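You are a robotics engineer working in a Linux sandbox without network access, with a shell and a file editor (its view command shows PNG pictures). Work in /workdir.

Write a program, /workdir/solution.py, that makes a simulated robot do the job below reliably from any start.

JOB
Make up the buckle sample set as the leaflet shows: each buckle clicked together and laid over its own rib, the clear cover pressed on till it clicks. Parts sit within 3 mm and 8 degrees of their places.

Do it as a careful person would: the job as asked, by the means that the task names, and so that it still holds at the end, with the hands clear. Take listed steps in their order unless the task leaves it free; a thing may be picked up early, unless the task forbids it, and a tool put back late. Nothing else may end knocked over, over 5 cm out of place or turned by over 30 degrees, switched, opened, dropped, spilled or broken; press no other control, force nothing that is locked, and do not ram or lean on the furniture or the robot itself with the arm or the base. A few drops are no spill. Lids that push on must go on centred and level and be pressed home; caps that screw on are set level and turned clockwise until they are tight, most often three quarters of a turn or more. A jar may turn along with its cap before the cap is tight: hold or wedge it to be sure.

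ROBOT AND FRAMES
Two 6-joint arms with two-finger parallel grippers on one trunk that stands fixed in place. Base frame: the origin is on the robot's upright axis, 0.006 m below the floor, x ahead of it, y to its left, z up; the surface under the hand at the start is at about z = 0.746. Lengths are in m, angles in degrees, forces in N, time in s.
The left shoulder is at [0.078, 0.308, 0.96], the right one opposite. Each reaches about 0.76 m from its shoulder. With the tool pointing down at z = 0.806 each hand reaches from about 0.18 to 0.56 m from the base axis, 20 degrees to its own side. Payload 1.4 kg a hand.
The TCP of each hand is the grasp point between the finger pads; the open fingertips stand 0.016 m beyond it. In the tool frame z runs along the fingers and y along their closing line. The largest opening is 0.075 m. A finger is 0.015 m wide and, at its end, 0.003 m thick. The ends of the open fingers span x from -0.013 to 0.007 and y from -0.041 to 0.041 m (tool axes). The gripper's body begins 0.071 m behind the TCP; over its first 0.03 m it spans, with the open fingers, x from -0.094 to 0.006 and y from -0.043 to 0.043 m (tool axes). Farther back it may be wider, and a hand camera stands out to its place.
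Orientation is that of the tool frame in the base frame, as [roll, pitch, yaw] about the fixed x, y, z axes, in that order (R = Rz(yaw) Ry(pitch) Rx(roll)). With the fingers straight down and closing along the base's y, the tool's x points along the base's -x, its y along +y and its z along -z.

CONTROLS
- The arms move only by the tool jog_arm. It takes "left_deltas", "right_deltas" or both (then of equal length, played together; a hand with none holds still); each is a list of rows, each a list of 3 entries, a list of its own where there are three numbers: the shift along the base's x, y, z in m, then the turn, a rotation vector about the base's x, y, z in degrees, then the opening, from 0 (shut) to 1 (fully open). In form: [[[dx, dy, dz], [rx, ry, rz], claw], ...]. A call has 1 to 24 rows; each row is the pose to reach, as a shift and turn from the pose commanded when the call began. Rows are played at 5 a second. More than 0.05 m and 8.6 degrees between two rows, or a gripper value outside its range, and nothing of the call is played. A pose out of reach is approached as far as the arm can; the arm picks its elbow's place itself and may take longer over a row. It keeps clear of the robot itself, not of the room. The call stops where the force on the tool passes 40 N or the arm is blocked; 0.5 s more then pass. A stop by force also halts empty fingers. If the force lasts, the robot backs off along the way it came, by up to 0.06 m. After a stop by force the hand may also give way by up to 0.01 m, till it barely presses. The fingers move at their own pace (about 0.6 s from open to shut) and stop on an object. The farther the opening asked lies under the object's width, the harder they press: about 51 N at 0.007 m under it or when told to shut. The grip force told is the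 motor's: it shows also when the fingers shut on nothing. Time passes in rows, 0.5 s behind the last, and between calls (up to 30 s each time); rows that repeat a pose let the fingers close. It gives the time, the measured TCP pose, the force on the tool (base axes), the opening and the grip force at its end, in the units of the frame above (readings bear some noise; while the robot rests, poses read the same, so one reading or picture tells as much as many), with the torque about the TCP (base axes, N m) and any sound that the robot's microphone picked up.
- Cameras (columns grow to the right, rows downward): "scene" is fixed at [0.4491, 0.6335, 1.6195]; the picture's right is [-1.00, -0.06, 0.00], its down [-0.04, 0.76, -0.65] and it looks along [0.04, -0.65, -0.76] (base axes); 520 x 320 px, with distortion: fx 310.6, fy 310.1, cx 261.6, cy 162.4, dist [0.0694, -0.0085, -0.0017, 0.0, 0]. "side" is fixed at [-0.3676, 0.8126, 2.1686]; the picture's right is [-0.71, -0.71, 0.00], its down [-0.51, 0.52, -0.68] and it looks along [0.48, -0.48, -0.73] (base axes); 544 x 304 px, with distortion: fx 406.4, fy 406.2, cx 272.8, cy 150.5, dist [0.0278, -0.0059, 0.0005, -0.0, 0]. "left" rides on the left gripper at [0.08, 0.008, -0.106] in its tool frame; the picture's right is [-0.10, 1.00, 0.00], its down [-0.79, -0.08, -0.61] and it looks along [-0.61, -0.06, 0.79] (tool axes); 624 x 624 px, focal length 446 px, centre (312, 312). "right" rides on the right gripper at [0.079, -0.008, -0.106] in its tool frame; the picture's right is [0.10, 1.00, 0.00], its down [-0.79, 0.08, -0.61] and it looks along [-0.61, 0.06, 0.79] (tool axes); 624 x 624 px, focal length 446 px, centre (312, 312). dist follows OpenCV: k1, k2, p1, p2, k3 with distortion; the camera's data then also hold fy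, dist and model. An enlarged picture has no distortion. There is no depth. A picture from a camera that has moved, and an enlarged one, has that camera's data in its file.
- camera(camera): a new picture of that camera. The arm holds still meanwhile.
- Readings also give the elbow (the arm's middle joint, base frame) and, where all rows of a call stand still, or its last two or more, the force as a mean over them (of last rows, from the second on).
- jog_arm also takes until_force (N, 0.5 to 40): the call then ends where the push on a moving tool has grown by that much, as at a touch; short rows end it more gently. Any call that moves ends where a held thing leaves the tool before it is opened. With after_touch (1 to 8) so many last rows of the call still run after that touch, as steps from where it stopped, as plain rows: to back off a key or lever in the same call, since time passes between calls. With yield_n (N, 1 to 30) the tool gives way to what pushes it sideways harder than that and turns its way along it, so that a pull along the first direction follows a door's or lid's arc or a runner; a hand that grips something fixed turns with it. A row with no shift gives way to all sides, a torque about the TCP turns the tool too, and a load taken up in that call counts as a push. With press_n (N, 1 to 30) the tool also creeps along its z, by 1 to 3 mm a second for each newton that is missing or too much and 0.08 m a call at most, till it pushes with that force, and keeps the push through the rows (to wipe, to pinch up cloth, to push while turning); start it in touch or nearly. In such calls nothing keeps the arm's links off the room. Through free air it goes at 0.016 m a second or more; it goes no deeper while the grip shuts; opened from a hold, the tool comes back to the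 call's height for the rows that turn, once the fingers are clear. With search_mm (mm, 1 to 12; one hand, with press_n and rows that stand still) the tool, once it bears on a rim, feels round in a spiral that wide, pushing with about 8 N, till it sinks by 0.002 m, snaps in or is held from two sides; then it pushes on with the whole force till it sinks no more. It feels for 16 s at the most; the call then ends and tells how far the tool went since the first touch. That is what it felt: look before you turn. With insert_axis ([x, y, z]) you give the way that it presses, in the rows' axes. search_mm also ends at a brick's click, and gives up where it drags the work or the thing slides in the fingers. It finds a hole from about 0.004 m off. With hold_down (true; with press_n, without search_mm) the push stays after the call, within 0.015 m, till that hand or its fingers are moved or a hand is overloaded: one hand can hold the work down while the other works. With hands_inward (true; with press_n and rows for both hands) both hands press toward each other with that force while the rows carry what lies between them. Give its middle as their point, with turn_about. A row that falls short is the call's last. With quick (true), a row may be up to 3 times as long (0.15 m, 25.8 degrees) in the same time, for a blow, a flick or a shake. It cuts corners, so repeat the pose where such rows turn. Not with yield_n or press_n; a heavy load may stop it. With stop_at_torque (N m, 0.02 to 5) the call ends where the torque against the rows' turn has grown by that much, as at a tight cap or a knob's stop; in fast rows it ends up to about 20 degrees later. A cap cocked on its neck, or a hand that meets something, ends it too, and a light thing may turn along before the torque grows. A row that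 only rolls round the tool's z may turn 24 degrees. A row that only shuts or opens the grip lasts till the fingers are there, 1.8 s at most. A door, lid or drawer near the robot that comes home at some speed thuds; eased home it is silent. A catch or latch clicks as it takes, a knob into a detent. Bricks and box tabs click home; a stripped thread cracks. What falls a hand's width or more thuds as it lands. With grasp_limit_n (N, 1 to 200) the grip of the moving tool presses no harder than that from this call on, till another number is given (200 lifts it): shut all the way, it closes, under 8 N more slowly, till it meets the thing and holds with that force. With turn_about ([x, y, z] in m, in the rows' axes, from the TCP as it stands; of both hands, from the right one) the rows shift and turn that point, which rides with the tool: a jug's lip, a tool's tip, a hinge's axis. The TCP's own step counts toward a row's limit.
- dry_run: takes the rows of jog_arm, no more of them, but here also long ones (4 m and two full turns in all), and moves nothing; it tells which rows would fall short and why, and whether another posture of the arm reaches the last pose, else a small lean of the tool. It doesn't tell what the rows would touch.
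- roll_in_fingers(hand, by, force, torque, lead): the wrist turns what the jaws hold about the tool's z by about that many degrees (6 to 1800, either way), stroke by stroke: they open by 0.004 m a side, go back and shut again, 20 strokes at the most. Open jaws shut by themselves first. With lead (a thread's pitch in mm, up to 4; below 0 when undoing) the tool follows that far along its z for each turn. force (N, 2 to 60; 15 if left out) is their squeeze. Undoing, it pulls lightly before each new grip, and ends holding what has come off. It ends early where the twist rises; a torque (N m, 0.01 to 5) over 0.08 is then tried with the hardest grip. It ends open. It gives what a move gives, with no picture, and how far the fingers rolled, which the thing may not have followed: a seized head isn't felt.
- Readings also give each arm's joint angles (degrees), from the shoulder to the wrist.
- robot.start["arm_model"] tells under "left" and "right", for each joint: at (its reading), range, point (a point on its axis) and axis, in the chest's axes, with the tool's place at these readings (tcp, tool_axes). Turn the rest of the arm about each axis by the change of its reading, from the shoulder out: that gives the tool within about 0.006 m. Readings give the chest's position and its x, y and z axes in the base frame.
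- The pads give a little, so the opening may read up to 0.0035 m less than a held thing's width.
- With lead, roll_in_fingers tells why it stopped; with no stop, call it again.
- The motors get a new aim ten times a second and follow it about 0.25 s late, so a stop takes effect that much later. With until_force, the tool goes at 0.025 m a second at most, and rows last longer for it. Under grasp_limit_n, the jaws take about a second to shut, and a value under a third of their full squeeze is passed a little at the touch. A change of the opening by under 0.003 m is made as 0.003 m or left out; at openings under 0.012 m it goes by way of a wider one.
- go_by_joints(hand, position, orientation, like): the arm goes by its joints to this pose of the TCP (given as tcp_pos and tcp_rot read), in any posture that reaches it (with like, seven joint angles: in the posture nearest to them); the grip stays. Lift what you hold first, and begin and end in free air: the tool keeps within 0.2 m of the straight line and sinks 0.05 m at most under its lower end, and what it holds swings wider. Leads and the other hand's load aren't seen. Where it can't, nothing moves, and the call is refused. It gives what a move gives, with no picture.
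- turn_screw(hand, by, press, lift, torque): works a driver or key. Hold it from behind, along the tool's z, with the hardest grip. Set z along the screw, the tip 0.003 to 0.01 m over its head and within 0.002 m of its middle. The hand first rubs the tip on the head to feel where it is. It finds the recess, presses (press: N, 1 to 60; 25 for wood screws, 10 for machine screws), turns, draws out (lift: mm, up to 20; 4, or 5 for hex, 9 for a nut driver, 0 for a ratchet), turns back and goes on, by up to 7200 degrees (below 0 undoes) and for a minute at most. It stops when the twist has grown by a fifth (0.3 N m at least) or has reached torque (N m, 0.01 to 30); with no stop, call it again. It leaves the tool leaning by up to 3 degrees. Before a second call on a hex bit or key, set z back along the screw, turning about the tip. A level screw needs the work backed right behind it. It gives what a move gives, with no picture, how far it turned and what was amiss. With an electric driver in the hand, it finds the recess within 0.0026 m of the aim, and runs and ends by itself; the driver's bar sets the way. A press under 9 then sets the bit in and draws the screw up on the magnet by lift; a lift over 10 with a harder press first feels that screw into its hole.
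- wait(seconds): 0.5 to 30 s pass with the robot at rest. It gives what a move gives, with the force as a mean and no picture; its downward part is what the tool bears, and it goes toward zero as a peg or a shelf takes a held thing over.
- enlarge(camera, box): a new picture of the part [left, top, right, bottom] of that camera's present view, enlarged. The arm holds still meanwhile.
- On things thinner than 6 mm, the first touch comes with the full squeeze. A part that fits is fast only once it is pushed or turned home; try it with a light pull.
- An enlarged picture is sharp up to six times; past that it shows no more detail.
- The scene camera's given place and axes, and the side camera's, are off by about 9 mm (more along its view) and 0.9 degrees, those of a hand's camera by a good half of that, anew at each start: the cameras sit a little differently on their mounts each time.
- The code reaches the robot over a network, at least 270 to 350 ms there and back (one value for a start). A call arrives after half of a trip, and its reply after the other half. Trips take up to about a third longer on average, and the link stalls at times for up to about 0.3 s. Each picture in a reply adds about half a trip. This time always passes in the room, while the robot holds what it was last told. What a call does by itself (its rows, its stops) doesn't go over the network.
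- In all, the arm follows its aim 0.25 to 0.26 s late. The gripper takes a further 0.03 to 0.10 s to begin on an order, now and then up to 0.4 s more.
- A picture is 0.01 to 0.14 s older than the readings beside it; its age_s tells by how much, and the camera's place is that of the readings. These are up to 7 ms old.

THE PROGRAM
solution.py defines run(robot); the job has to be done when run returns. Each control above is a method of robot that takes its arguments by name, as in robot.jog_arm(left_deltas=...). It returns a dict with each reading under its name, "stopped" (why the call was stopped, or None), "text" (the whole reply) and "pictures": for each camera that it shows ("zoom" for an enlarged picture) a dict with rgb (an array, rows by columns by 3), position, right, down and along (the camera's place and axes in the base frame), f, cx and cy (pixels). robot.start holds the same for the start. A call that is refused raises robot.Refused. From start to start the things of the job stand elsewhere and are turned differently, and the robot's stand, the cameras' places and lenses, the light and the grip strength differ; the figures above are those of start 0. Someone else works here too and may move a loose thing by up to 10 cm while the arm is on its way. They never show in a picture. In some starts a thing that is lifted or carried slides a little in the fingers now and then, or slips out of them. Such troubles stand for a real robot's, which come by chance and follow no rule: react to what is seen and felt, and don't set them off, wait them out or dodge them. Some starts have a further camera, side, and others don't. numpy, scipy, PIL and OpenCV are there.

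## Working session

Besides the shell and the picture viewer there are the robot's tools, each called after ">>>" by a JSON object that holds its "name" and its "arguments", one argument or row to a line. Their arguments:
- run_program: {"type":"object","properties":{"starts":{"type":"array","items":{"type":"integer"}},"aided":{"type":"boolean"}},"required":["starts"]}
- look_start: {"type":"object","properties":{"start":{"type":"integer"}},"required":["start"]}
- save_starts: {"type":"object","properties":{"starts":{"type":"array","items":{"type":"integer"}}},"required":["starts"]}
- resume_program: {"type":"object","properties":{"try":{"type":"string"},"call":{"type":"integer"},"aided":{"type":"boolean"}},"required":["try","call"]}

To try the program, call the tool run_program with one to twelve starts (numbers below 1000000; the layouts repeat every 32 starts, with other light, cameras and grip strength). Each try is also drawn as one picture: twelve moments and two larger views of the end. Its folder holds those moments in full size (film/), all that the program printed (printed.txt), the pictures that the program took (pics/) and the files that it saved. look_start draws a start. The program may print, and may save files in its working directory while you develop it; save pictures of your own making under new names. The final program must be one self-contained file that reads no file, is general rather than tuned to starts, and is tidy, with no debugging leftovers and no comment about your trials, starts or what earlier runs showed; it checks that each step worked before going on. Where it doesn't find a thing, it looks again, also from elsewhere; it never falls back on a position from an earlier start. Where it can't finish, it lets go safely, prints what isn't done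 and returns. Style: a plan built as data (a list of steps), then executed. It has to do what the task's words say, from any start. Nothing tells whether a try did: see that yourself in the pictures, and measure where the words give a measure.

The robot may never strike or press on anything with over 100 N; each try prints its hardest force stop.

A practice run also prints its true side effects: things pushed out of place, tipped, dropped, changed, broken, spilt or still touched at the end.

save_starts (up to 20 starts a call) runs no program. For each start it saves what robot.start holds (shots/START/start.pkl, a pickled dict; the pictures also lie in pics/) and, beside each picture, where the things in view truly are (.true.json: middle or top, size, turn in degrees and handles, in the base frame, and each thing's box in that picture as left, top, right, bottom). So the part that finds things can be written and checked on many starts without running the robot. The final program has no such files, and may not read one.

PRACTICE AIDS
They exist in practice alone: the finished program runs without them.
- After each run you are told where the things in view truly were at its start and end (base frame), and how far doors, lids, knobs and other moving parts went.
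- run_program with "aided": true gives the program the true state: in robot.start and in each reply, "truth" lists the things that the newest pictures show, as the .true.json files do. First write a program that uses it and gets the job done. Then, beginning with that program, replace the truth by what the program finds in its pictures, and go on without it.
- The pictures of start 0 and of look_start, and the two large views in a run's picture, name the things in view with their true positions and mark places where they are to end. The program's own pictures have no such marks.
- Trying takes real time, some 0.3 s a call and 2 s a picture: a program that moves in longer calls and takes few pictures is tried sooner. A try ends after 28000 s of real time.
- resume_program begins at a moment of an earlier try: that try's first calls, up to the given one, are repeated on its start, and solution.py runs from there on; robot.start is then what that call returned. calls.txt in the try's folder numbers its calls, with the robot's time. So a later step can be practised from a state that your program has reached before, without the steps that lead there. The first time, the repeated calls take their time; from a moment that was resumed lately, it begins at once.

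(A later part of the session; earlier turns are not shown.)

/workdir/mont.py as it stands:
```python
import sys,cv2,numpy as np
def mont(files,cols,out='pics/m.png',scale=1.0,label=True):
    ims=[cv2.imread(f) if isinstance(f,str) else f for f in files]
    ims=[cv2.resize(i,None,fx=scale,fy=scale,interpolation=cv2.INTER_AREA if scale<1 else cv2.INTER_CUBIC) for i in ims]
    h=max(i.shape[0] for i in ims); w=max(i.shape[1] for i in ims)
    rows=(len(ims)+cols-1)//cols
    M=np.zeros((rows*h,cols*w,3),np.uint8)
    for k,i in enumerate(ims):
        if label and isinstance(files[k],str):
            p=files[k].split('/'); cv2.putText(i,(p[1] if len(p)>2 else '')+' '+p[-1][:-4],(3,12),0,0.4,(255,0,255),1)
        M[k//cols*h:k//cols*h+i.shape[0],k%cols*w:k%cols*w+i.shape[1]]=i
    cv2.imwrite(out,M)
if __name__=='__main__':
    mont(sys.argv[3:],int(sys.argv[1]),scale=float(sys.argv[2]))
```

View /workdir/pics/m.png

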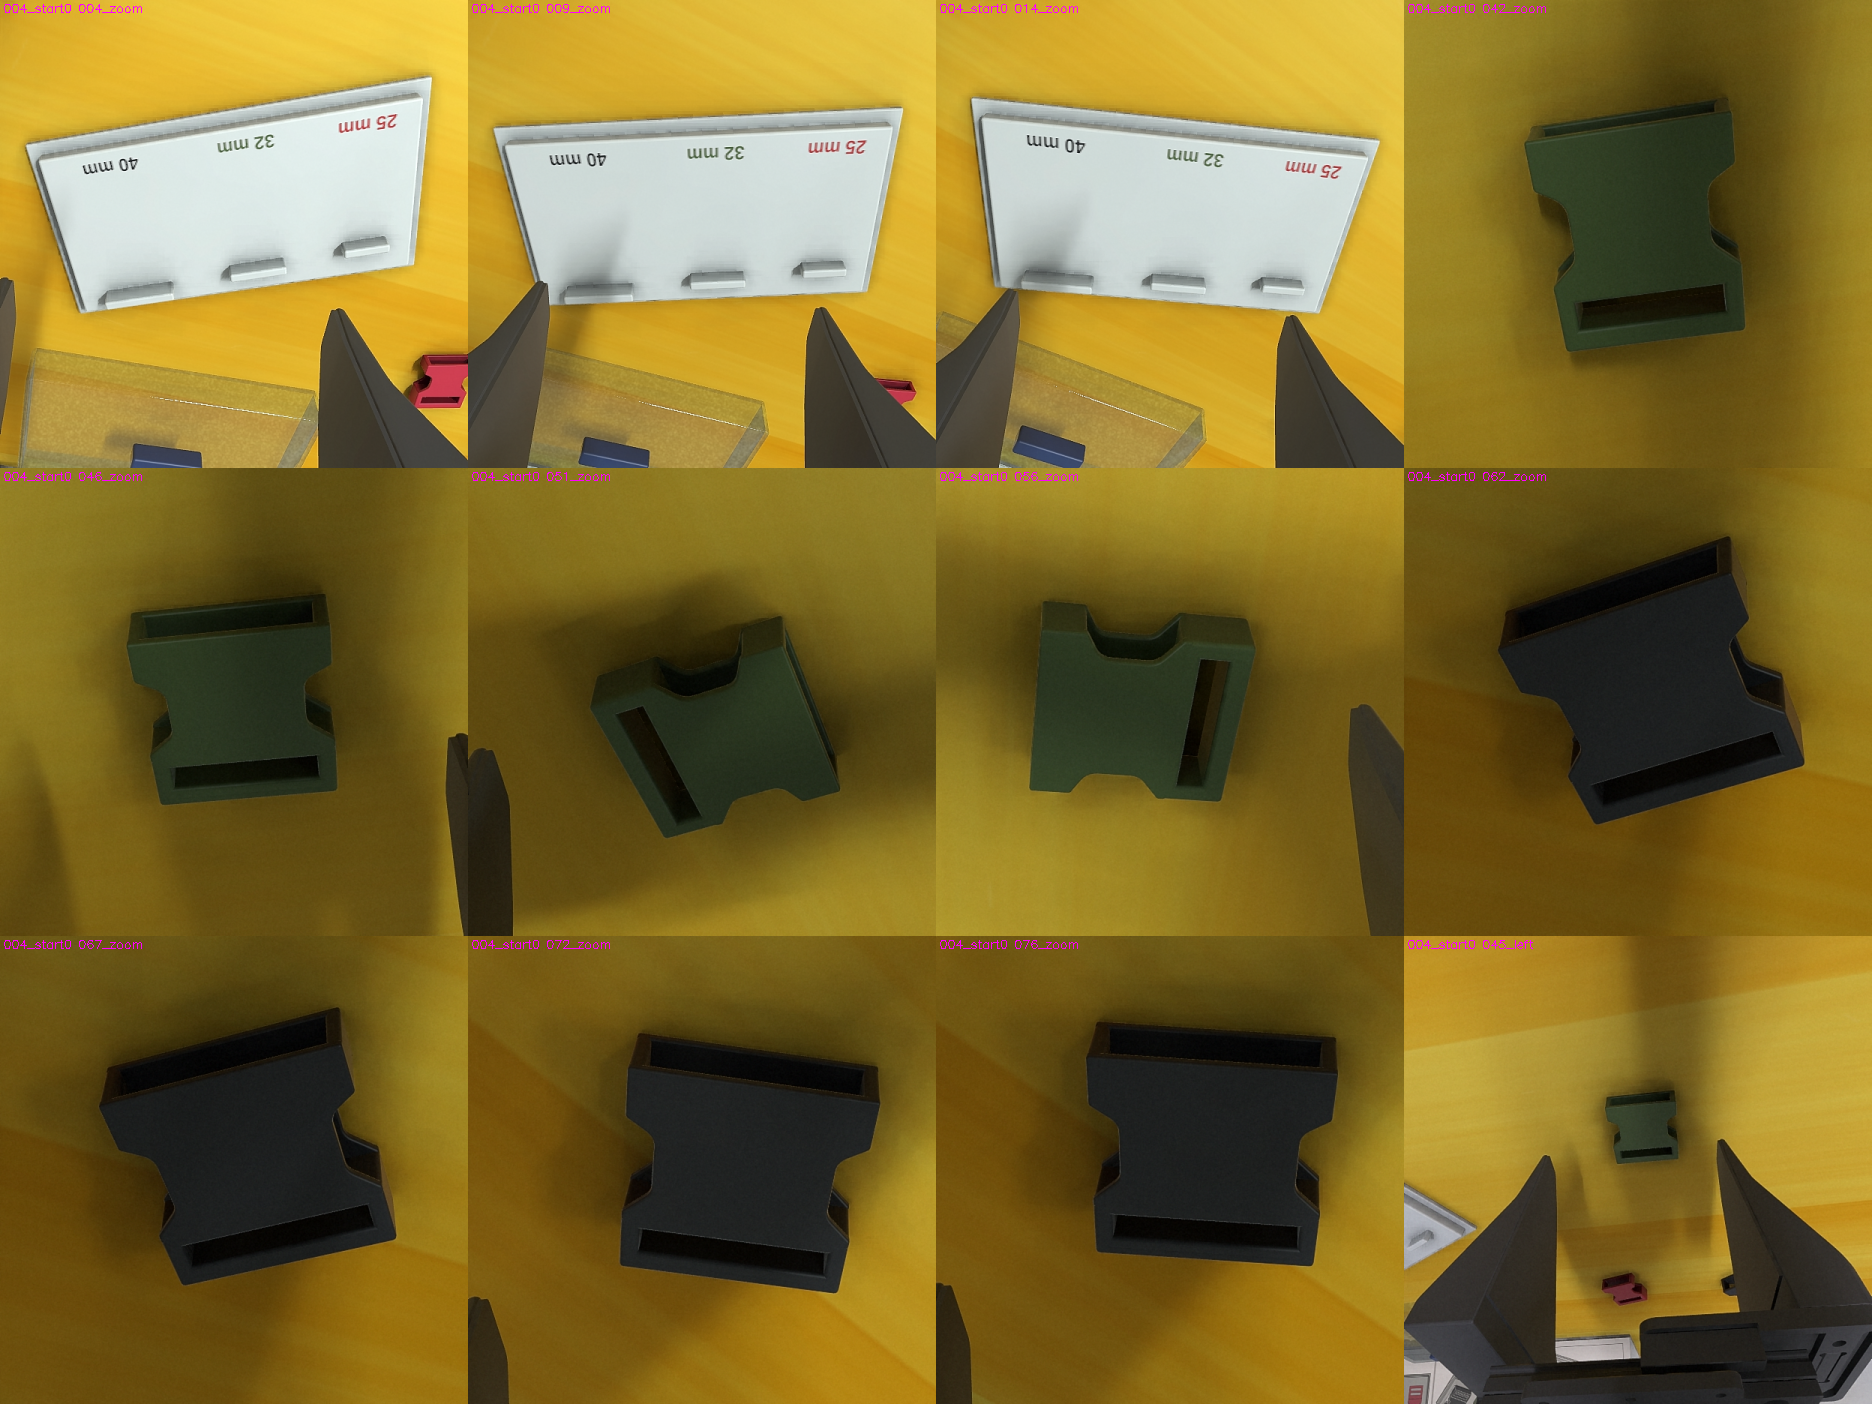

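```bash
cd /workdir; python3 mont.py 4 0.75 $(ls runs/004_start0/pics/*zoom.png | sed -n '5,6p;16,25p')
```

```text
(no output)
```

View /workdir/pics/m.png

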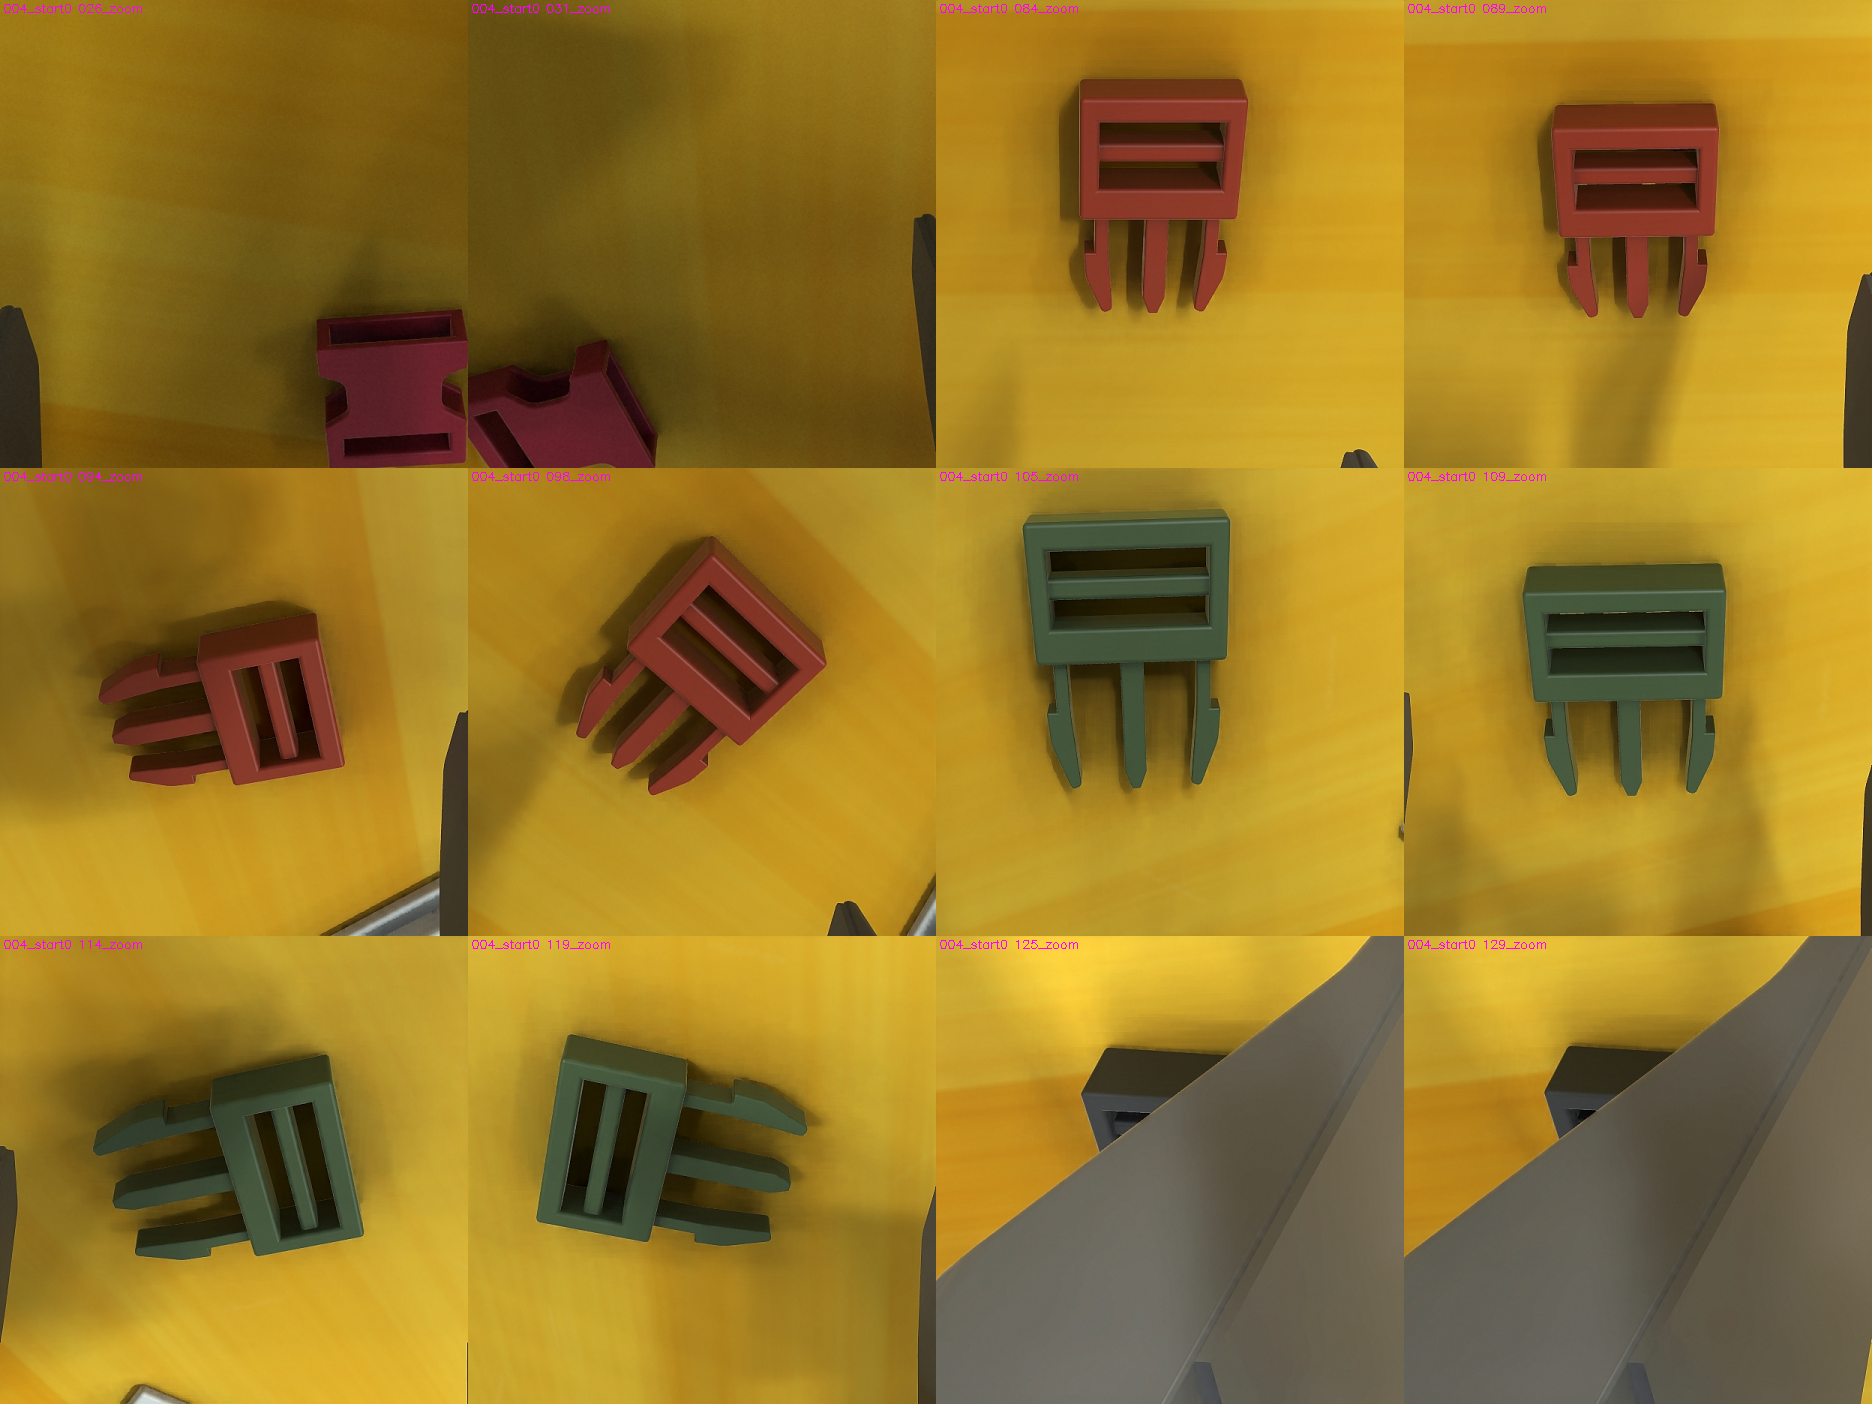

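```bash
cd /workdir; cat > k0.py <<'E'
import pickle,numpy as np
from scipy.spatial.transform import Rotation as Rot
np.set_printoptions(precision=4,suppress=True,linewidth=150)
for s in (0,5):
  st=pickle.load(open(f'shots/{s}/start.pkl','rb'))
  for h in ('left','right'):
    m=st['arm_model'][h]; q=np.array([0,0,0,90,0,90,0.])
    R=np.eye(3);t=np.zeros(3)
    print(s,h)
    for i in range(7):
        p=np.array(m['point'][i]);a=np.array(m['axis'][i])
        if i!=2 and s==0: print(i,R@p+t,R@a)
        if i==2: continue
        Q=Rot.from_rotvec(a/np.linalg.norm(a)*np.radians(q[i]-m['at'][i])).as_matrix()
        t=t+R@(p-Q@p);R=R@Q
    print(R@m['tcp']+t,(R@np.array(m['tool_axes']).T).ravel())
for s in range(0,32,3):
  st=pickle.load(open(f'shots/{s}/start.pkl','rb'))
  o=[]
  for h in ('left','right'):
    R=Rot.from_euler('xyz',st[h+'_tcp_rot'],degrees=True).as_matrix();c=st['pictures'][h]
    o+=[R.T@(c['position']-np.array(st[h+'_tcp_pos'])),R.T@c['along'],c['f'],c['rgb'].shape[:2],c.get('dist')]
  print(s,list(st['pictures']),*o)
print([ 'side' in pickle.load(open(f'shots/{s}/start.pkl','rb'))['pictures'] for s in range(32)].count(True))
for s in range(32):
  st=pickle.load(open(f'shots/{s}/start.pkl','rb')); print(s,np.round(st['left_tcp_pos'],2),np.round(st['right_tcp_pos'],2),np.round(st['pictures']['scene']['position'],2),st['pictures']['scene']['f'],end=' | ' if s%2==0 else '\n')
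E
python3 k0.py; grep -a "tongue" runs/004_start0/printed.txt | cut -c1-140 | tail -8
```

```text
0 left
0 [ 0.06    0.3    -0.0409] [ 0.  0. -1.]
1 [0.08 0.3  0.  ] [0.0001 1.     0.    ]
3 [0.08   0.2999 0.264 ] [0.0001 1.     0.    ]
4 [0.325  0.2999 0.324 ] [0.0001 1.     0.    ]
5 [0.3989 0.3    0.3635] [-0.0001 -0.      1.    ]
6 [0.4342 0.3    0.324 ] [-1.      0.0001 -0.0001]
[0.5652 0.3    0.28  ] [ 0.0001  0.0001  1.     -0.0001  1.     -0.0001 -1.     -0.0001  0.0001]
0 right
0 [ 0.06   -0.3    -0.0409] [0. 0. 1.]
1 [ 0.08 -0.3   0.  ] [-0.0001  1.      0.    ]
3 [ 0.0801 -0.3     0.264 ] [-0.0001  1.      0.    ]
4 [ 0.325  -0.2999  0.324 ] [-0.0001  1.      0.    ]
5 [ 0.3991 -0.3     0.3635] [-0.0001 -0.     -1.    ]
6 [ 0.4344 -0.3     0.324 ] [ 1.      0.     -0.0001]
[ 0.5654 -0.2999  0.2799] [-0.0001 -0.      1.      0.      1.      0.     -1.      0.     -0.0001]
5 left
[0.5653 0.3    0.2799] [ 0.     -0.0001  1.      0.      1.      0.0002 -1.     -0.     -0.    ]
5 right
[ 0.5653 -0.3     0.28  ] [-0.      0.0001  1.     -0.0001  1.     -0.     -1.     -0.      0.0001]
0 ['scene', 'right', 'left', 'side'] [ 0.0796  0.0077 -0.106 ] [-0.6093 -0.0599  0.7907] 445.7 (624, 624) None [ 0.0781 -0.0087 -0.1069] [-0.6083  0.0599  0.7914] 445.7 (624, 624) None
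3 ['scene', 'right', 'left', 'side'] [ 0.0797  0.0076 -0.1062] [-0.6086 -0.0602  0.7911] 445.7 (624, 624) None [ 0.0786 -0.0086 -0.1067] [-0.6089  0.0586  0.7912] 445.7 (624, 624) None
6 ['scene', 'right', 'left', 'side'] [ 0.0797  0.0078 -0.1061] [-0.6093 -0.0595  0.7907] 445.7 (624, 624) None [ 0.0785 -0.0087 -0.1068] [-0.6096  0.059   0.7904] 445.7 (624, 624) None
9 ['scene', 'right', 'left', 'side'] [ 0.0798  0.008  -0.106 ] [-0.6091 -0.0586  0.7909] 445.7 (624, 624) None [ 0.0787 -0.0088 -0.1071] [-0.6087  0.0603  0.7911] 445.7 (624, 624) None
12 ['scene', 'right', 'left', 'side'] [ 0.0795  0.0077 -0.1063] [-0.6084 -0.0601  0.7913] 445.7 (624, 624) None [ 0.0788 -0.0088 -0.1067] [-0.6093  0.0582  0.7908] 445.7 (624, 624) None
15 ['scene', 'right', 'left', 'side'] [ 0.0798  0.0074 -0.1061] [-0.6107 -0.0583  0.7898] 445.7 (624, 624) None [ 0.0784 -0.0086 -0.1068] [-0.6102  0.0605  0.7899] 445.7 (624, 624) None
18 ['scene', 'right', 'left', 'side'] [ 0.0797  0.0079 -0.1062] [-0.6092 -0.0599  0.7908] 445.7 (624, 624) None [ 0.0784 -0.0084 -0.107 ] [-0.6098  0.0584  0.7904] 445.7 (624, 624) None
21 ['scene', 'right', 'left', 'side'] [ 0.0798  0.0075 -0.1061] [-0.6094 -0.06    0.7906] 445.7 (624, 624) None [ 0.0783 -0.0086 -0.1067] [-0.6102  0.0591  0.7901] 445.7 (624, 624) None
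24 ['scene', 'right', 'left', 'side'] [ 0.0799  0.0075 -0.1064] [-0.6098 -0.0593  0.7903] 445.7 (624, 624) None [ 0.0785 -0.0087 -0.1069] [-0.6096  0.0597  0.7904] 445.7 (624, 624) None
27 ['scene', 'right', 'left', 'side'] [ 0.0797  0.0076 -0.1063] [-0.6099 -0.0597  0.7902] 445.7 (624, 624) None [ 0.0787 -0.0088 -0.107 ] [-0.6096  0.0592  0.7905] 445.7 (624, 624) None
30 ['scene', 'right', 'left', 'side'] [ 0.0795  0.008  -0.1064] [-0.6092 -0.0612  0.7906] 445.7 (624, 624) None [ 0.0786 -0.0083 -0.1067] [-0.6096  0.0583  0.7905] 445.7 (624, 624) None
32
0 [0.28 0.42 0.96] [ 0.31 -0.24  0.96] [0.45 0.63 1.62] 310.6 | 1 [0.29 0.4  0.96] [ 0.36 -0.32  0.96] [0.06 0.36 1.65] 424.7
2 [0.27 0.03 0.96] [ 0.31 -0.24  0.99] [0.45 0.53 1.6 ] 290.4 | 3 [0.3  0.4  0.98] [ 0.32 -0.28  0.99] [0.46 0.59 1.63] 340.0
4 [0.38 0.45 0.95] [ 0.32 -0.24  0.95] [0.6  0.89 1.81] 424.7 | 5 [0.3  0.38 0.95] [ 0.31 -0.25  1.  ] [0.22 0.49 1.63] 301.0
6 [0.29 0.41 0.98] [ 0.32 -0.23  0.96] [0.72 0.7  1.48] 321.8 | 7 [0.3  0.38 0.95] [ 0.32 -0.32  0.99] [0.52 0.69 1.42] 384.9
8 [0.3  0.39 0.95] [ 0.38 -0.3   0.95] [0.76 0.61 1.47] 401.1 | 9 [0.28 0.42 0.99] [ 0.31 -0.24  0.94] [0.11 0.44 1.67] 278.6
10 [0.28 0.42 0.96] [ 0.29 -0.17  1.02] [0.41 0.91 1.84] 424.7 | 11 [0.3  0.41 0.96] [ 0.32 -0.23  1.  ] [0.38 0.61 1.59] 345.4
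12 [0.38 0.44 0.95] [ 0.33 -0.27  0.98] [0.78 0.62 1.53] 327.3 | 13 [0.28 0.43 0.95] [ 0.23 -0.48  1.02] [0.06 0.44 1.68] 407.6
14 [0.3  0.38 0.95] [ 0.29 -0.33  0.95] [0.03 0.56 1.92] 382.9 | 15 [0.3  0.39 0.98] [ 0.3  -0.26  0.95] [0.79 0.6  1.46] 389.1
16 [0.3  0.39 0.98] [ 0.29 -0.27  0.96] [0.52 0.62 1.54] 330.0 | 17 [0.29 0.41 0.96] [ 0.33 -0.28  0.96] [ 0.07 -0.46  1.65] 340.1
18 [0.31 0.37 0.96] [ 0.29 -0.27  0.96] [0.08 0.41 1.63] 286.4 | 19 [0.28 0.01 0.98] [ 0.29 -0.34  1.03] [0.25 0.54 1.51] 358.3
20 [0.3  0.39 0.95] [ 0.32 -0.23  0.95] [-0.13  0.82  2.2 ] 424.7 | 21 [0.3  0.38 0.96] [ 0.27 -0.29  0.99] [0.08 0.41 1.63] 287.2
22 [0.31 0.39 0.99] [ 0.33 -0.3   0.94] [ 0.68 -0.49  1.6 ] 315.3 | 23 [0.31 0.35 0.96] [ 0.3  -0.42  0.96] [0.23 0.41 1.68] 424.7
24 [0.3  0.39 0.96] [ 0.2  -0.52  0.96] [0.51 0.93 1.75] 424.7 | 25 [0.3  0.39 0.95] [ 0.35 -0.34  0.95] [0.53 0.71 1.41] 382.0
26 [0.32 0.23 1.  ] [ 0.32 -0.1   0.95] [0.23 0.68 1.57] 271.0 | 27 [0.31 0.37 0.96] [ 0.33 -0.38  0.96] [0.63 0.94 1.66] 424.7
28 [0.3  0.38 0.96] [ 0.34 -0.37  0.96] [0.12 0.39 1.65] 382.2 | 29 [0.3  0.39 0.95] [ 0.31 -0.24  1.02] [0.48 0.5  1.65] 270.3
30 [0.3  0.13 1.  ] [ 0.31 -0.13  1.01] [0.62 0.58 1.51] 292.1 | 31 [0.29 0.41 0.95] [ 0.34 -0.25  0.96] [0.61 0.52 1.64] 311.1
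green buckle tongue 0 [ 0.0013 -0.0016  0.0023] [179.6, 0.6, 163.5] [8.6, 42.2, 0.0, 75.2, 61.9, 89.9, 25.1] [2.8, -0.1, 0.6]
green buckle tongue 0 [ 0.0042  0.002  -0.0001] [179.3, 1.0, 164.2] [12.7, 33.7, 0.0, 97.5, 47.6, 89.9, 28.4] [3.8, 0.2, -0.8]
green buckle tongue 75 [-0.0013  0.0032 -0.0009] [178.3, 0.7, -118.6] [15.0, 33.7, 0.0, 97.6, 49.4, 88.4, -46.4] [2.5, 1.1, -0.7]
green buckle tongue -75 [ 0.0001  0.0011 -0.0001] [-179.8, -0.4, 89.1] [11.5, 31.0, 0.0, 102.1, 47.0, 89.5, 102.4] [4.7, -0.5, -0.2]
black buckle tongue 0 [-0.1728  0.1554  0.0211] [178.4, 1.7, 175.4] [2.8, 68.0, 0.0, 22.5, 87.6, 88.6, 7.4] [-4.1, 0.6, 0.4]
black buckle tongue 0 [-0.1096  0.135   0.0467] [178.4, 2.2, 175.1] [1.7, 69.5, 0.0, 20.5, 87.7, 88.6, 6.6] [-3.5, 0.4, -0.5]
black buckle tongue 75 [-0.1238  0.1635  0.0455] [178.4, 2.6, 176.8] [1.4, 70.1, 0.0, 19.6, 87.6, 88.6, 4.6] [-2.3, 1.0, 0.4]
black buckle tongue -75 [-0.1342  0.1011  0.0455] [178.4, 2.7, 175.7] [0.7, 70.1, 0.0, 19.6, 87.5, 88.7, 5.0] [-0.8, 0.5, 0.8]
```

```bash
cd /workdir
cat > kin.py <<'E'
import numpy as np
from scipy.spatial.transform import Rotation as Rot
def rx(a):
    c,s=np.cos(np.radians(a)),np.sin(np.radians(a)); return np.array([[1,0,0],[0,c,-s],[0,s,c]])
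def ry(a):
    c,s=np.cos(np.radians(a)),np.sin(np.radians(a)); return np.array([[c,0,s],[0,1,0],[-s,0,c]])
def rz(a):
    c,s=np.cos(np.radians(a)),np.sin(np.radians(a)); return np.array([[c,-s,0],[s,c,0],[0,0,1]])
def pose(R=np.eye(3),p=(0,0,0)):
    T=np.eye(4);T[:3,:3]=R;T[:3,3]=p;return T
inv=np.linalg.inv
DOWN=np.diag([-1.,1,-1])
SIDE={'left':1,'right':-1}
UP,FORE,BEND,WR=264.,np.hypot(245,60),np.degrees(np.arctan2(60,245)),74.
OFF=np.array([44.,0,166.3])
LO=np.array([-140,-88,BEND+1,-88,-88,-118]);HI=np.array([140,118,175,88,88,118])
def chain(h,q):
    A=rz(q[0]);p0=np.array([60,300.*SIDE[h],960]);p1=p0+A@[20,0,0]
    p2=p1+A@ry(q[1])@[0,0,UP];p3=p2+A@ry(q[1]+q[2]-BEND)@[0,0,FORE]
    B=A@ry(q[1]+q[2]+q[3]-90);w=p3+B@[WR,0,0];C=B@rz(q[4])
    R=C@rx(q[5])@ry(90)
    return pose(R,w+R@OFF),np.array([p0,p1,p2,p3,w,w]),np.array([A[:,2],A[:,1],A[:,1],A[:,1],B[:,2],C[:,0]])
def fk(h,q): return chain(h,q)[0]
def jac(h,q):
    T,P,A=chain(h,q); return np.vstack([np.cross(A,T[:3,3]-P).T/1000,A.T])
def ik(h,T):
    R=T[:3,:3];w=T[:3,3]-R@OFF-[60,300*SIDE[h],960]
    a=np.degrees(np.arctan2(w[1],w[0]));M=rz(-a)@R@ry(-90)
    b=np.degrees(np.arcsin(np.clip(M[1,0],-1,1)));pit=np.degrees(np.arctan2(-M[2,0],M[0,0]));c=np.degrees(np.arctan2(-M[1,2],M[1,1]))
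    r=np.hypot(w[0],w[1])-20-WR*np.cos(np.radians(pit));z=w[2]+WR*np.sin(np.radians(pit))
    k=(r*r+z*z-UP**2-FORE**2)/(2*UP*FORE)
    if abs(k)>1: return None
    e=np.arccos(k);s=np.degrees(np.arctan2(r,z)-np.arctan2(FORE*np.sin(e),UP+FORE*np.cos(e)));e=np.degrees(e)+BEND
    return np.array([a,s,e,pit+90-s-e,b,c])
def ok(q,m=3): return q is not None and (q>LO+m).all() and (q<HI-m).all() and q[2]>BEND+20
def read(r,h): return pose(Rot.from_euler('xyz',r[h+'_tcp_rot'],degrees=True).as_matrix(),np.array(r[h+'_tcp_pos'])*1000)
E
cat > lib1.py <<'E'
import pickle
class B:
    def __init__(s,robot):
        s.robot=robot; s.r=robot.start; s.claw={'left':1,'right':1}
        s.truth={t['name']:t for t in robot.start.get('truth',[])}
        s.cmd={h:read(s.r,h) for h in SIDE}; s.log=[]; s.shots=[]
    def q(s,h): return ik(h,read(s.r,h))
    def play(s,h,Ts,tag='',**k):
        for i in range(0,len(Ts),24):
            C=s.cmd[h]
            rows=[[((T[:3,3]-C[:3,3])/1000).tolist(),Rot.from_matrix(T[:3,:3]@C[:3,:3].T).as_rotvec(degrees=True).tolist(),float(s.claw[h])] for T in Ts[i:i+24]]
            s.r=s.robot.jog_arm(**{h+'_deltas':rows},**k); s.cmd[h]=Ts[i:i+24][-1]
            ex=[l for l in s.r['text'].split('\n') if not l.startswith(('time_s','left_','right_','chest','left joints','right joints'))]
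            if ex: print('TEXT',ex)
            s.log.append(dict(h=h,tag=tag,cmd=s.cmd[h],T=read(s.r,h),F=np.r_[s.r[h+'_contact_force'],s.r[h+'_wrist_torque']],ja=s.r[h+'_joint angles']))
    def goq(s,h,q,tag='',hold=0):
        q0=ik(h,s.cmd[h]); n=1
        while True:
            Ts=[fk(h,q0+(q-q0)*i/n) for i in range(n+1)]
            if all(np.linalg.norm(a[:3,3]-b[:3,3])<35 and Rot.from_matrix(a[:3,:3]@b[:3,:3].T).magnitude()<0.14 for a,b in zip(Ts,Ts[1:])): break
            n+=1
        s.play(h,Ts[1:]+Ts[-1:]*hold,tag)
    def keep(s,c,pic,tag):
        s.shots.append(dict(h=c,pic=pic,tag=tag,T=read(s.r,c) if c in SIDE else None,w=s.r.get(c+'_width'),cmd=s.cmd.get(c),truth=dict(s.truth))); return pic
    def cam(s,c,tag=''):
        r=s.robot.camera(camera=c); s.truth.update({t['name']:t for t in r.get('truth',[])}); return s.keep(c,r['pictures'][c],tag)
    def zoom(s,c,pic,P,rad,tag=''):
        d=np.array(P)-pic['position']*1000; z=d@pic['along']; u=pic['cx']+pic['f']*(d@pic['right'])/z; v=pic['cy']+pic['f']*(d@pic['down'])/z
        r=rad*pic['f']/z; H,W=pic['rgb'].shape[:2]; r=min(r,H/2)
        u=np.clip(u,r,W-r); v=np.clip(v,r,H-r)
        return s.keep(c,s.robot.enlarge(camera=c,box=[int(u-r),int(v-r),int(u+r),int(v+r)])['pictures']['zoom'],tag)
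    def save(s): pickle.dump(dict(log=s.log,shots=s.shots),open('data.pkl','wb'))
E
cat kin.py lib1.py > solution.py; cat >> solution.py <<'E'
def run(robot):
    b=B(robot); rng=np.random.default_rng(1)
    for h in SIDE: print(b.q(h),b.r[h+'_joint angles'])
    for h in ('right','left'):
        home=b.q(h); n=0
        while n<22:
            t=b.truth['grey sample base']; P=np.array(t['centre'])*1000
            R=rz(rng.uniform(-180,180))@ry(rng.uniform(-30,15))@rx(rng.uniform(-15,15))@DOWN
            cam=P-R@np.array([-0.42,0,0.91])*rng.uniform(190,260); T=pose(R,cam-R@[80,0,-106])
            q=ik(h,T)
            if not ok(q) or T[2,3]<P[2]+65: continue
            q0=ik(h,b.cmd[h])
            if min(fk(h,q0+(q-q0)*u)[2,3] for u in np.linspace(0,1,9))<P[2]+64: continue
            b.goq(h,q,'view',hold=3); pic=b.cam(h,'base'); n+=1
            if h=='right' and n%2==0:
                b.zoom(h,pic,P+rz(t['yaw'])@[65 if n%4 else -65,28,0],45,'rib')
        if h=='left':
            T=pose(rz(-20)@DOWN,[420,120,830]); b.goq(h,ik(h,pose(T[:3,:3],T[:3,3]+[0,0,40])))
            for dz,ns in ((25,5),(15,5)):
              for d in ([0,0],[0,0],[0,0],[1,0],[2,0],[0,0],[0,1],[0,2],[0,0],[0,-1],[0,0]):
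                Ts=[pose(T[:3,:3],T[:3,3]+[*d,z]) for z in [dz/2,dz,dz]+list(np.linspace(dz,0,ns+1)[1:])]
                b.play(h,Ts,'rep'); print(dz,d,np.round(read(b.r,h)[:3,3]-T[:3,3],1),np.round(b.q(h)-ik(h,b.cmd[h]),2))
        b.goq(h,home)
    b.save()
E
```

```text
(no output)
```

>>> {"name": "run_program", "arguments": {
  "starts": [3,1],
  "aided": true
}}

```text
start 3: the program ran to its end; ended at 255 s after 128 calls; force stops 0; side effects: none; picture: runs/005_start3/film.png
truly, at the start (base frame, m): grey sample base middle [0.377, -0.016, 0.753], turned -72.0 degrees; red buckle housing middle [0.519, 0.075, 0.746], turned -77.0 degrees; green buckle housing middle [0.459, 0.184, 0.747], turned -124.0 degrees; black buckle housing middle [0.668, 0.236, 0.748], turned -76.0 degrees; red buckle tongue middle [0.454, -0.382, 0.746], turned -84.0 degrees; green buckle tongue middle [0.401, -0.271, 0.747], turned -98.0 degrees; black buckle tongue middle [0.654, -0.427, 0.748], turned -98.0 degrees; clear sample cover middle [0.66, 0.012, 0.764], turned -100.0 degrees
truly, at the end (base frame, m): grey sample base middle [0.377, -0.016, 0.753], turned -72.0 degrees; red buckle housing middle [0.519, 0.075, 0.746], turned -77.0 degrees; green buckle housing middle [0.459, 0.184, 0.747], turned -124.0 degrees; black buckle housing middle [0.668, 0.236, 0.748], turned -76.0 degrees; red buckle tongue middle [0.454, -0.382, 0.746], turned -84.0 degrees; green buckle tongue middle [0.401, -0.271, 0.747], turned -98.0 degrees; black buckle tongue middle [0.654, -0.427, 0.748], turned -98.0 degrees; clear sample cover middle [0.66, 0.012, 0.764], turned -100.0 degrees
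[19.3894811   7.15134346 97.38677298 77.26362595  0.91867624 18.48027163] [-19.4, 7.2, 0.0, 97.4, 77.3, 90.9, -18.5]
[ 3.91489902  7.02978367 94.21930354 77.89872525  0.85075092  3.41494265] [3.9, 7.0, 0.0, 94.3, 77.9, 89.1, 3.5]
25 [0, 0] [ 1.9 -1.1 14.7] [-0.18 -1.7  -0.7   1.27  0.64 -0.98]
25 [0, 0] [ 3.8 -1.7 15.2] [-0.16 -1.37 -1.41  1.55  0.65 -0.85]
25 [0, 0] [ 1.7 -0.8 12.6] [-0.15 -1.33 -0.81  1.3   0.6  -0.85]
25 [1, 0] [ 3.6 -1.5 14.7] [-0.2  -1.51 -1.03  1.4   0.64 -0.89]
25 [2, 0] [ 3.5 -1.3 14.9] [-0.24 -1.77 -0.61  1.25  0.64 -0.84]
25 [0, 0] [ 1.9 -0.7 13.6] [-0.14 -1.36 -0.98  1.51  0.6  -0.74]
25 [0, 1] [-0.1  0.3 10.9] [-0.28 -1.29 -0.43  1.19  0.67 -0.88]
25 [0, 2] [ 2.  -0.5 12.9] [-0.36 -1.21 -1.1   1.37  0.61 -0.85]
25 [0, 0] [ 2.5 -1.2 13.7] [-0.18 -1.39 -0.98  1.34  0.62 -0.68]
25 [0, -1] [ 3.9 -1.8 14.6] [-0.06 -1.3  -1.38  1.54  0.63 -0.56]
25 [0, 0] [ 2.7 -1.2 13.6] [-0.16 -1.24 -1.21  1.52  0.61 -0.66]
15 [0, 0] [ 2.2 -0.9 12.7] [-0.16 -1.32 -0.86  1.24  0.61 -0.66]
15 [0, 0] [ 2.1 -0.8 12.8] [-0.15 -1.25 -0.98  1.4   0.6  -0.65]
15 [0, 0] [ 1.8 -0.7 12.2] [-0.15 -1.29 -0.78  1.23  0.6  -0.65]
15 [1, 0] [ 2.4 -1.1 12.9] [-0.23 -1.48 -0.62  1.17  0.61 -0.73]
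15 [2, 0] [ 2.1 -0.9 12.9] [-0.27 -1.67 -0.27  1.1   0.6  -0.77]
15 [0, 0] [ 2.2 -1.1 13. ] [-0.18 -1.32 -0.93  1.32  0.61 -0.68]
15 [0, 1] [ 2.7 -1.  12.9] [-0.26 -1.22 -1.1   1.29  0.62 -0.76]
15 [0, 2] [ 1.6 -0.4 11.9] [-0.36 -1.04 -1.14  1.44  0.59 -0.86]
15 [0, 0] [ 0.8 -0.3 11.6] [-0.16 -1.29 -0.59  1.25  0.58 -0.66]
15 [0, -1] [ 2.4 -0.8 12.9] [-0.02 -1.3  -0.93  1.39  0.6  -0.52]
15 [0, 0] [ 2.8 -0.9 12.9] [-0.12 -1.2  -1.11  1.38  0.61 -0.62]

start 1: the program ran to its end; ended at 236 s after 126 calls; force stops 0; side effects: none; picture: runs/005_start1/film.png
truly, at the start (base frame, m): grey sample base middle [0.371, -0.071, 0.755], turned 74.0 degrees; red buckle housing middle [0.461, 0.117, 0.749], turned -81.0 degrees; green buckle housing middle [0.534, 0.211, 0.749], turned -134.0 degrees; black buckle housing middle [0.651, 0.284, 0.75], turned -57.0 degrees; red buckle tongue middle [0.508, -0.347, 0.749], turned -112.0 degrees; green buckle tongue middle [0.429, -0.237, 0.749], turned -110.0 degrees; black buckle tongue middle [0.431, -0.329, 0.75], turned -92.0 degrees; clear sample cover middle [0.626, -0.175, 0.766], turned -87.0 degrees
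truly, at the end (base frame, m): grey sample base middle [0.371, -0.071, 0.755], turned 74.0 degrees; red buckle housing middle [0.461, 0.117, 0.749], turned -81.0 degrees; green buckle housing middle [0.534, 0.211, 0.749], turned -134.0 degrees; black buckle housing middle [0.651, 0.284, 0.75], turned -57.0 degrees; red buckle tongue middle [0.508, -0.347, 0.749], turned -112.0 degrees; green buckle tongue middle [0.429, -0.237, 0.749], turned -110.0 degrees; black buckle tongue middle [0.431, -0.329, 0.75], turned -92.0 degrees; clear sample cover middle [0.626, -0.175, 0.766], turned -87.0 degrees
[ 19.88333748   7.29406321 102.87032795  71.6220146    1.25662444
  19.17474208] [-19.9, 7.3, 0.0, 102.8, 71.7, 91.2, -19.2]
[-4.34119687 14.76826954 92.95951401 71.76693007  0.95638892 -5.84169212] [-4.3, 14.8, 0.0, 92.9, 71.8, 89.0, -5.9]
25 [0, 0] [-1.8 -3.2  6.2] [-0.1  -0.28 -0.91  1.39 -1.12  0.4 ]
25 [0, 0] [-3.1 -2.2  5.3] [-0.09 -0.28 -0.65  1.43 -1.05  0.41]
25 [0, 0] [-1.8 -2.6  6.3] [-0.03 -0.25 -0.98  1.52 -1.13  0.47]
25 [1, 0] [-1.3 -3.4  7.3] [-0.16 -0.54 -0.73  1.36 -1.11  0.34]
25 [2, 0] [-0.6 -3.   7.7] [-0.13 -0.78 -0.42  1.2  -1.1   0.37]
25 [0, 0] [-3.9 -2.6  4.8] [-0.18 -0.37 -0.37  1.24 -1.05  0.32]
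25 [0, 1] [-2.6 -2.1  5.2] [-0.15 -0.18 -0.82  1.4  -1.04  0.24]
25 [0, 2] [-2.6 -2.   5.2] [-0.26 -0.09 -0.98  1.47 -1.04  0.14]
25 [0, 0] [-2.3 -2.4  5.5] [-0.06 -0.31 -0.68  1.29 -1.03  0.34]
25 [0, -1] [-2.2 -3.2  5.8] [-0.01 -0.44 -0.54  1.17 -1.12  0.49]
25 [0, 0] [-2.9 -2.7  5.1] [-0.14 -0.27 -0.63  1.31 -1.04  0.36]
15 [0, 0] [-2.8 -2.9  5.1] [-0.16 -0.33 -0.54  1.18 -1.03  0.34]
15 [0, 0] [-2.5 -2.6  5. ] [-0.06 -0.31 -0.57  1.16 -1.13  0.34]
15 [0, 0] [-2.2 -2.4  4.9] [-0.05 -0.25 -0.65  1.2  -1.03  0.34]
15 [1, 0] [-3.  -2.3  4.9] [-0.14 -0.43 -0.29  1.22 -1.05  0.26]
15 [2, 0] [-0.7 -3.   7.2] [-0.13 -0.77 -0.32  1.08 -1.1   0.27]
15 [0, 0] [-2.9 -2.3  5.3] [-0.08 -0.43 -0.41  1.15 -1.03  0.32]
15 [0, 1] [-3.4 -1.5  3.7] [-0.13 -0.2  -0.41  1.11 -1.05  0.27]
15 [0, 2] [-3.1 -1.5  3.7] [-0.23 -0.14 -0.54  1.08 -1.04  0.17]
15 [0, 0] [-3.5 -2.3  4. ] [-0.12 -0.26 -0.38  1.14 -1.05  0.38]
15 [0, -1] [-3.1 -2.9  4.9] [-0.05 -0.38 -0.39  1.17 -1.04  0.45]
15 [0, 0] [-2.7 -2.3  4.9] [-0.07 -0.26 -0.61  1.27 -1.04  0.33]
```

```bash
cd /workdir; ls runs/005_start3; cat > a1.py <<'E'
from kin import *
import pickle,glob
np.set_printoptions(precision=2,suppress=True,linewidth=150)
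for f in sorted(glob.glob('runs/005*/data.pkl')):
    D=pickle.load(open(f,'rb'))
    for h in SIDE:
        L=[l for l in D['log'] if l['h']==h and l['tag']=='view']
        q=np.array([ik(h,l['T']) for l in L]); qc=np.array([ik(h,l['cmd']) for l in L]); e=q-qc
        tau=np.array([jac(h,a).T@l['F'] for a,l in zip(q,L)])
        sg=np.sign(np.diff(qc,axis=0))
        print(f,h)
        for j in range(6):
            k=np.polyfit(np.radians(e[:,j]),tau[:,j],1); A=np.c_[np.ones(len(sg)),sg[:,j]]; c=np.linalg.lstsq(A,e[1:,j],rcond=None)[0]
            print('  ',j,'k,t0',k,'res %.2f'%np.std(tau[:,j]-np.polyval(k,np.radians(e[:,j]))),'bias,lag',c,'res %.2f'%np.std(e[1:,j]-A@c),'range',e[:,j].min().round(2),e[:,j].max().round(2))
E
python3 a1.py;  python3 mont.py 3 1 $(ls runs/005_start3/pics/*zoom.png | head -6)
```

```text
calls.txt
data.pkl
film
film.png
pics
printed.txt
solution.py
runs/005_start1/data.pkl left
   0 k,t0 [15.4  -0.07] res 0.33 bias,lag [ 0.02 -0.33] res 0.18 range -0.52 0.58
   1 k,t0 [-12.53   0.09] res 0.29 bias,lag [ 0.12 -1.69] res 0.27 range -2.01 2.38
   2 k,t0 [46.22 -0.04] res 0.36 bias,lag [ 0.17 -1.08] res 0.39 range -1.14 2.18
   3 k,t0 [-28.18   0.21] res 0.43 bias,lag [ 0.08 -1.28] res 0.27 range -1.81 1.69
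   4 k,t0 [ 0.39 -0.03] res 0.10 bias,lag [-0.08 -1.06] res 0.15 range -1.43 1.25
   5 k,t0 [ 2.03 -0.01] res 0.11 bias,lag [-0.05 -0.82] res 0.37 range -2.43 1.03
runs/005_start1/data.pkl right
   0 k,t0 [21.56 -0.06] res 0.26 bias,lag [-0.02 -0.42] res 0.16 range -0.65 0.62
   1 k,t0 [-10.68   0.09] res 0.24 bias,lag [ 0.3  -1.66] res 0.41 range -1.77 2.39
   2 k,t0 [48.46  0.05] res 0.32 bias,lag [ 0.06 -1.18] res 0.28 range -1.54 1.59
   3 k,t0 [-32.53   0.1 ] res 0.27 bias,lag [ 0.05 -1.21] res 0.28 range -1.61 1.59
   4 k,t0 [-0.57 -0.02] res 0.10 bias,lag [-0.02 -0.94] res 0.47 range -1.34 1.21
   5 k,t0 [0.76 0.03] res 0.10 bias,lag [-0.18 -1.  ] res 0.26 range -1.54 1.11
runs/005_start3/data.pkl left
   0 k,t0 [29.8   0.06] res 0.23 bias,lag [ 0.04 -0.38] res 0.22 range -0.52 0.63
   1 k,t0 [-13.78   0.15] res 0.32 bias,lag [-0.04 -1.6 ] res 0.55 range -2.0 2.12
   2 k,t0 [57.65 -0.17] res 0.44 bias,lag [ 0.17 -0.84] res 0.31 range -0.94 2.08
   3 k,t0 [-38.05   0.19] res 0.42 bias,lag [-0.02 -0.91] res 0.40 range -1.32 1.58
   4 k,t0 [1.21 0.04] res 0.07 bias,lag [ 0.08 -0.87] res 0.29 range -1.1 1.04
   5 k,t0 [ 3.95 -0.03] res 0.11 bias,lag [ 0.02 -1.1 ] res 0.43 range -1.47 2.52
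runs/005_start3/data.pkl right
   0 k,t0 [30.61 -0.03] res 0.27 bias,lag [ 0.03 -0.42] res 0.15 range -0.57 0.59
   1 k,t0 [-9.3   0.16] res 0.27 bias,lag [ 0.18 -1.68] res 0.46 range -2.07 2.13
   2 k,t0 [49.54 -0.21] res 0.28 bias,lag [ 0.31 -0.99] res 0.49 range -0.89 2.19
   3 k,t0 [-29.45   0.05] res 0.28 bias,lag [-0.03 -1.27] res 0.61 range -1.97 1.47
   4 k,t0 [-3.57 -0.02] res 0.09 bias,lag [ 0.03 -0.86] res 0.18 range -1.07 0.95
   5 k,t0 [ 1.66 -0.  ] res 0.11 bias,lag [ 0.05 -0.97] res 0.24 range -1.18 1.33
```

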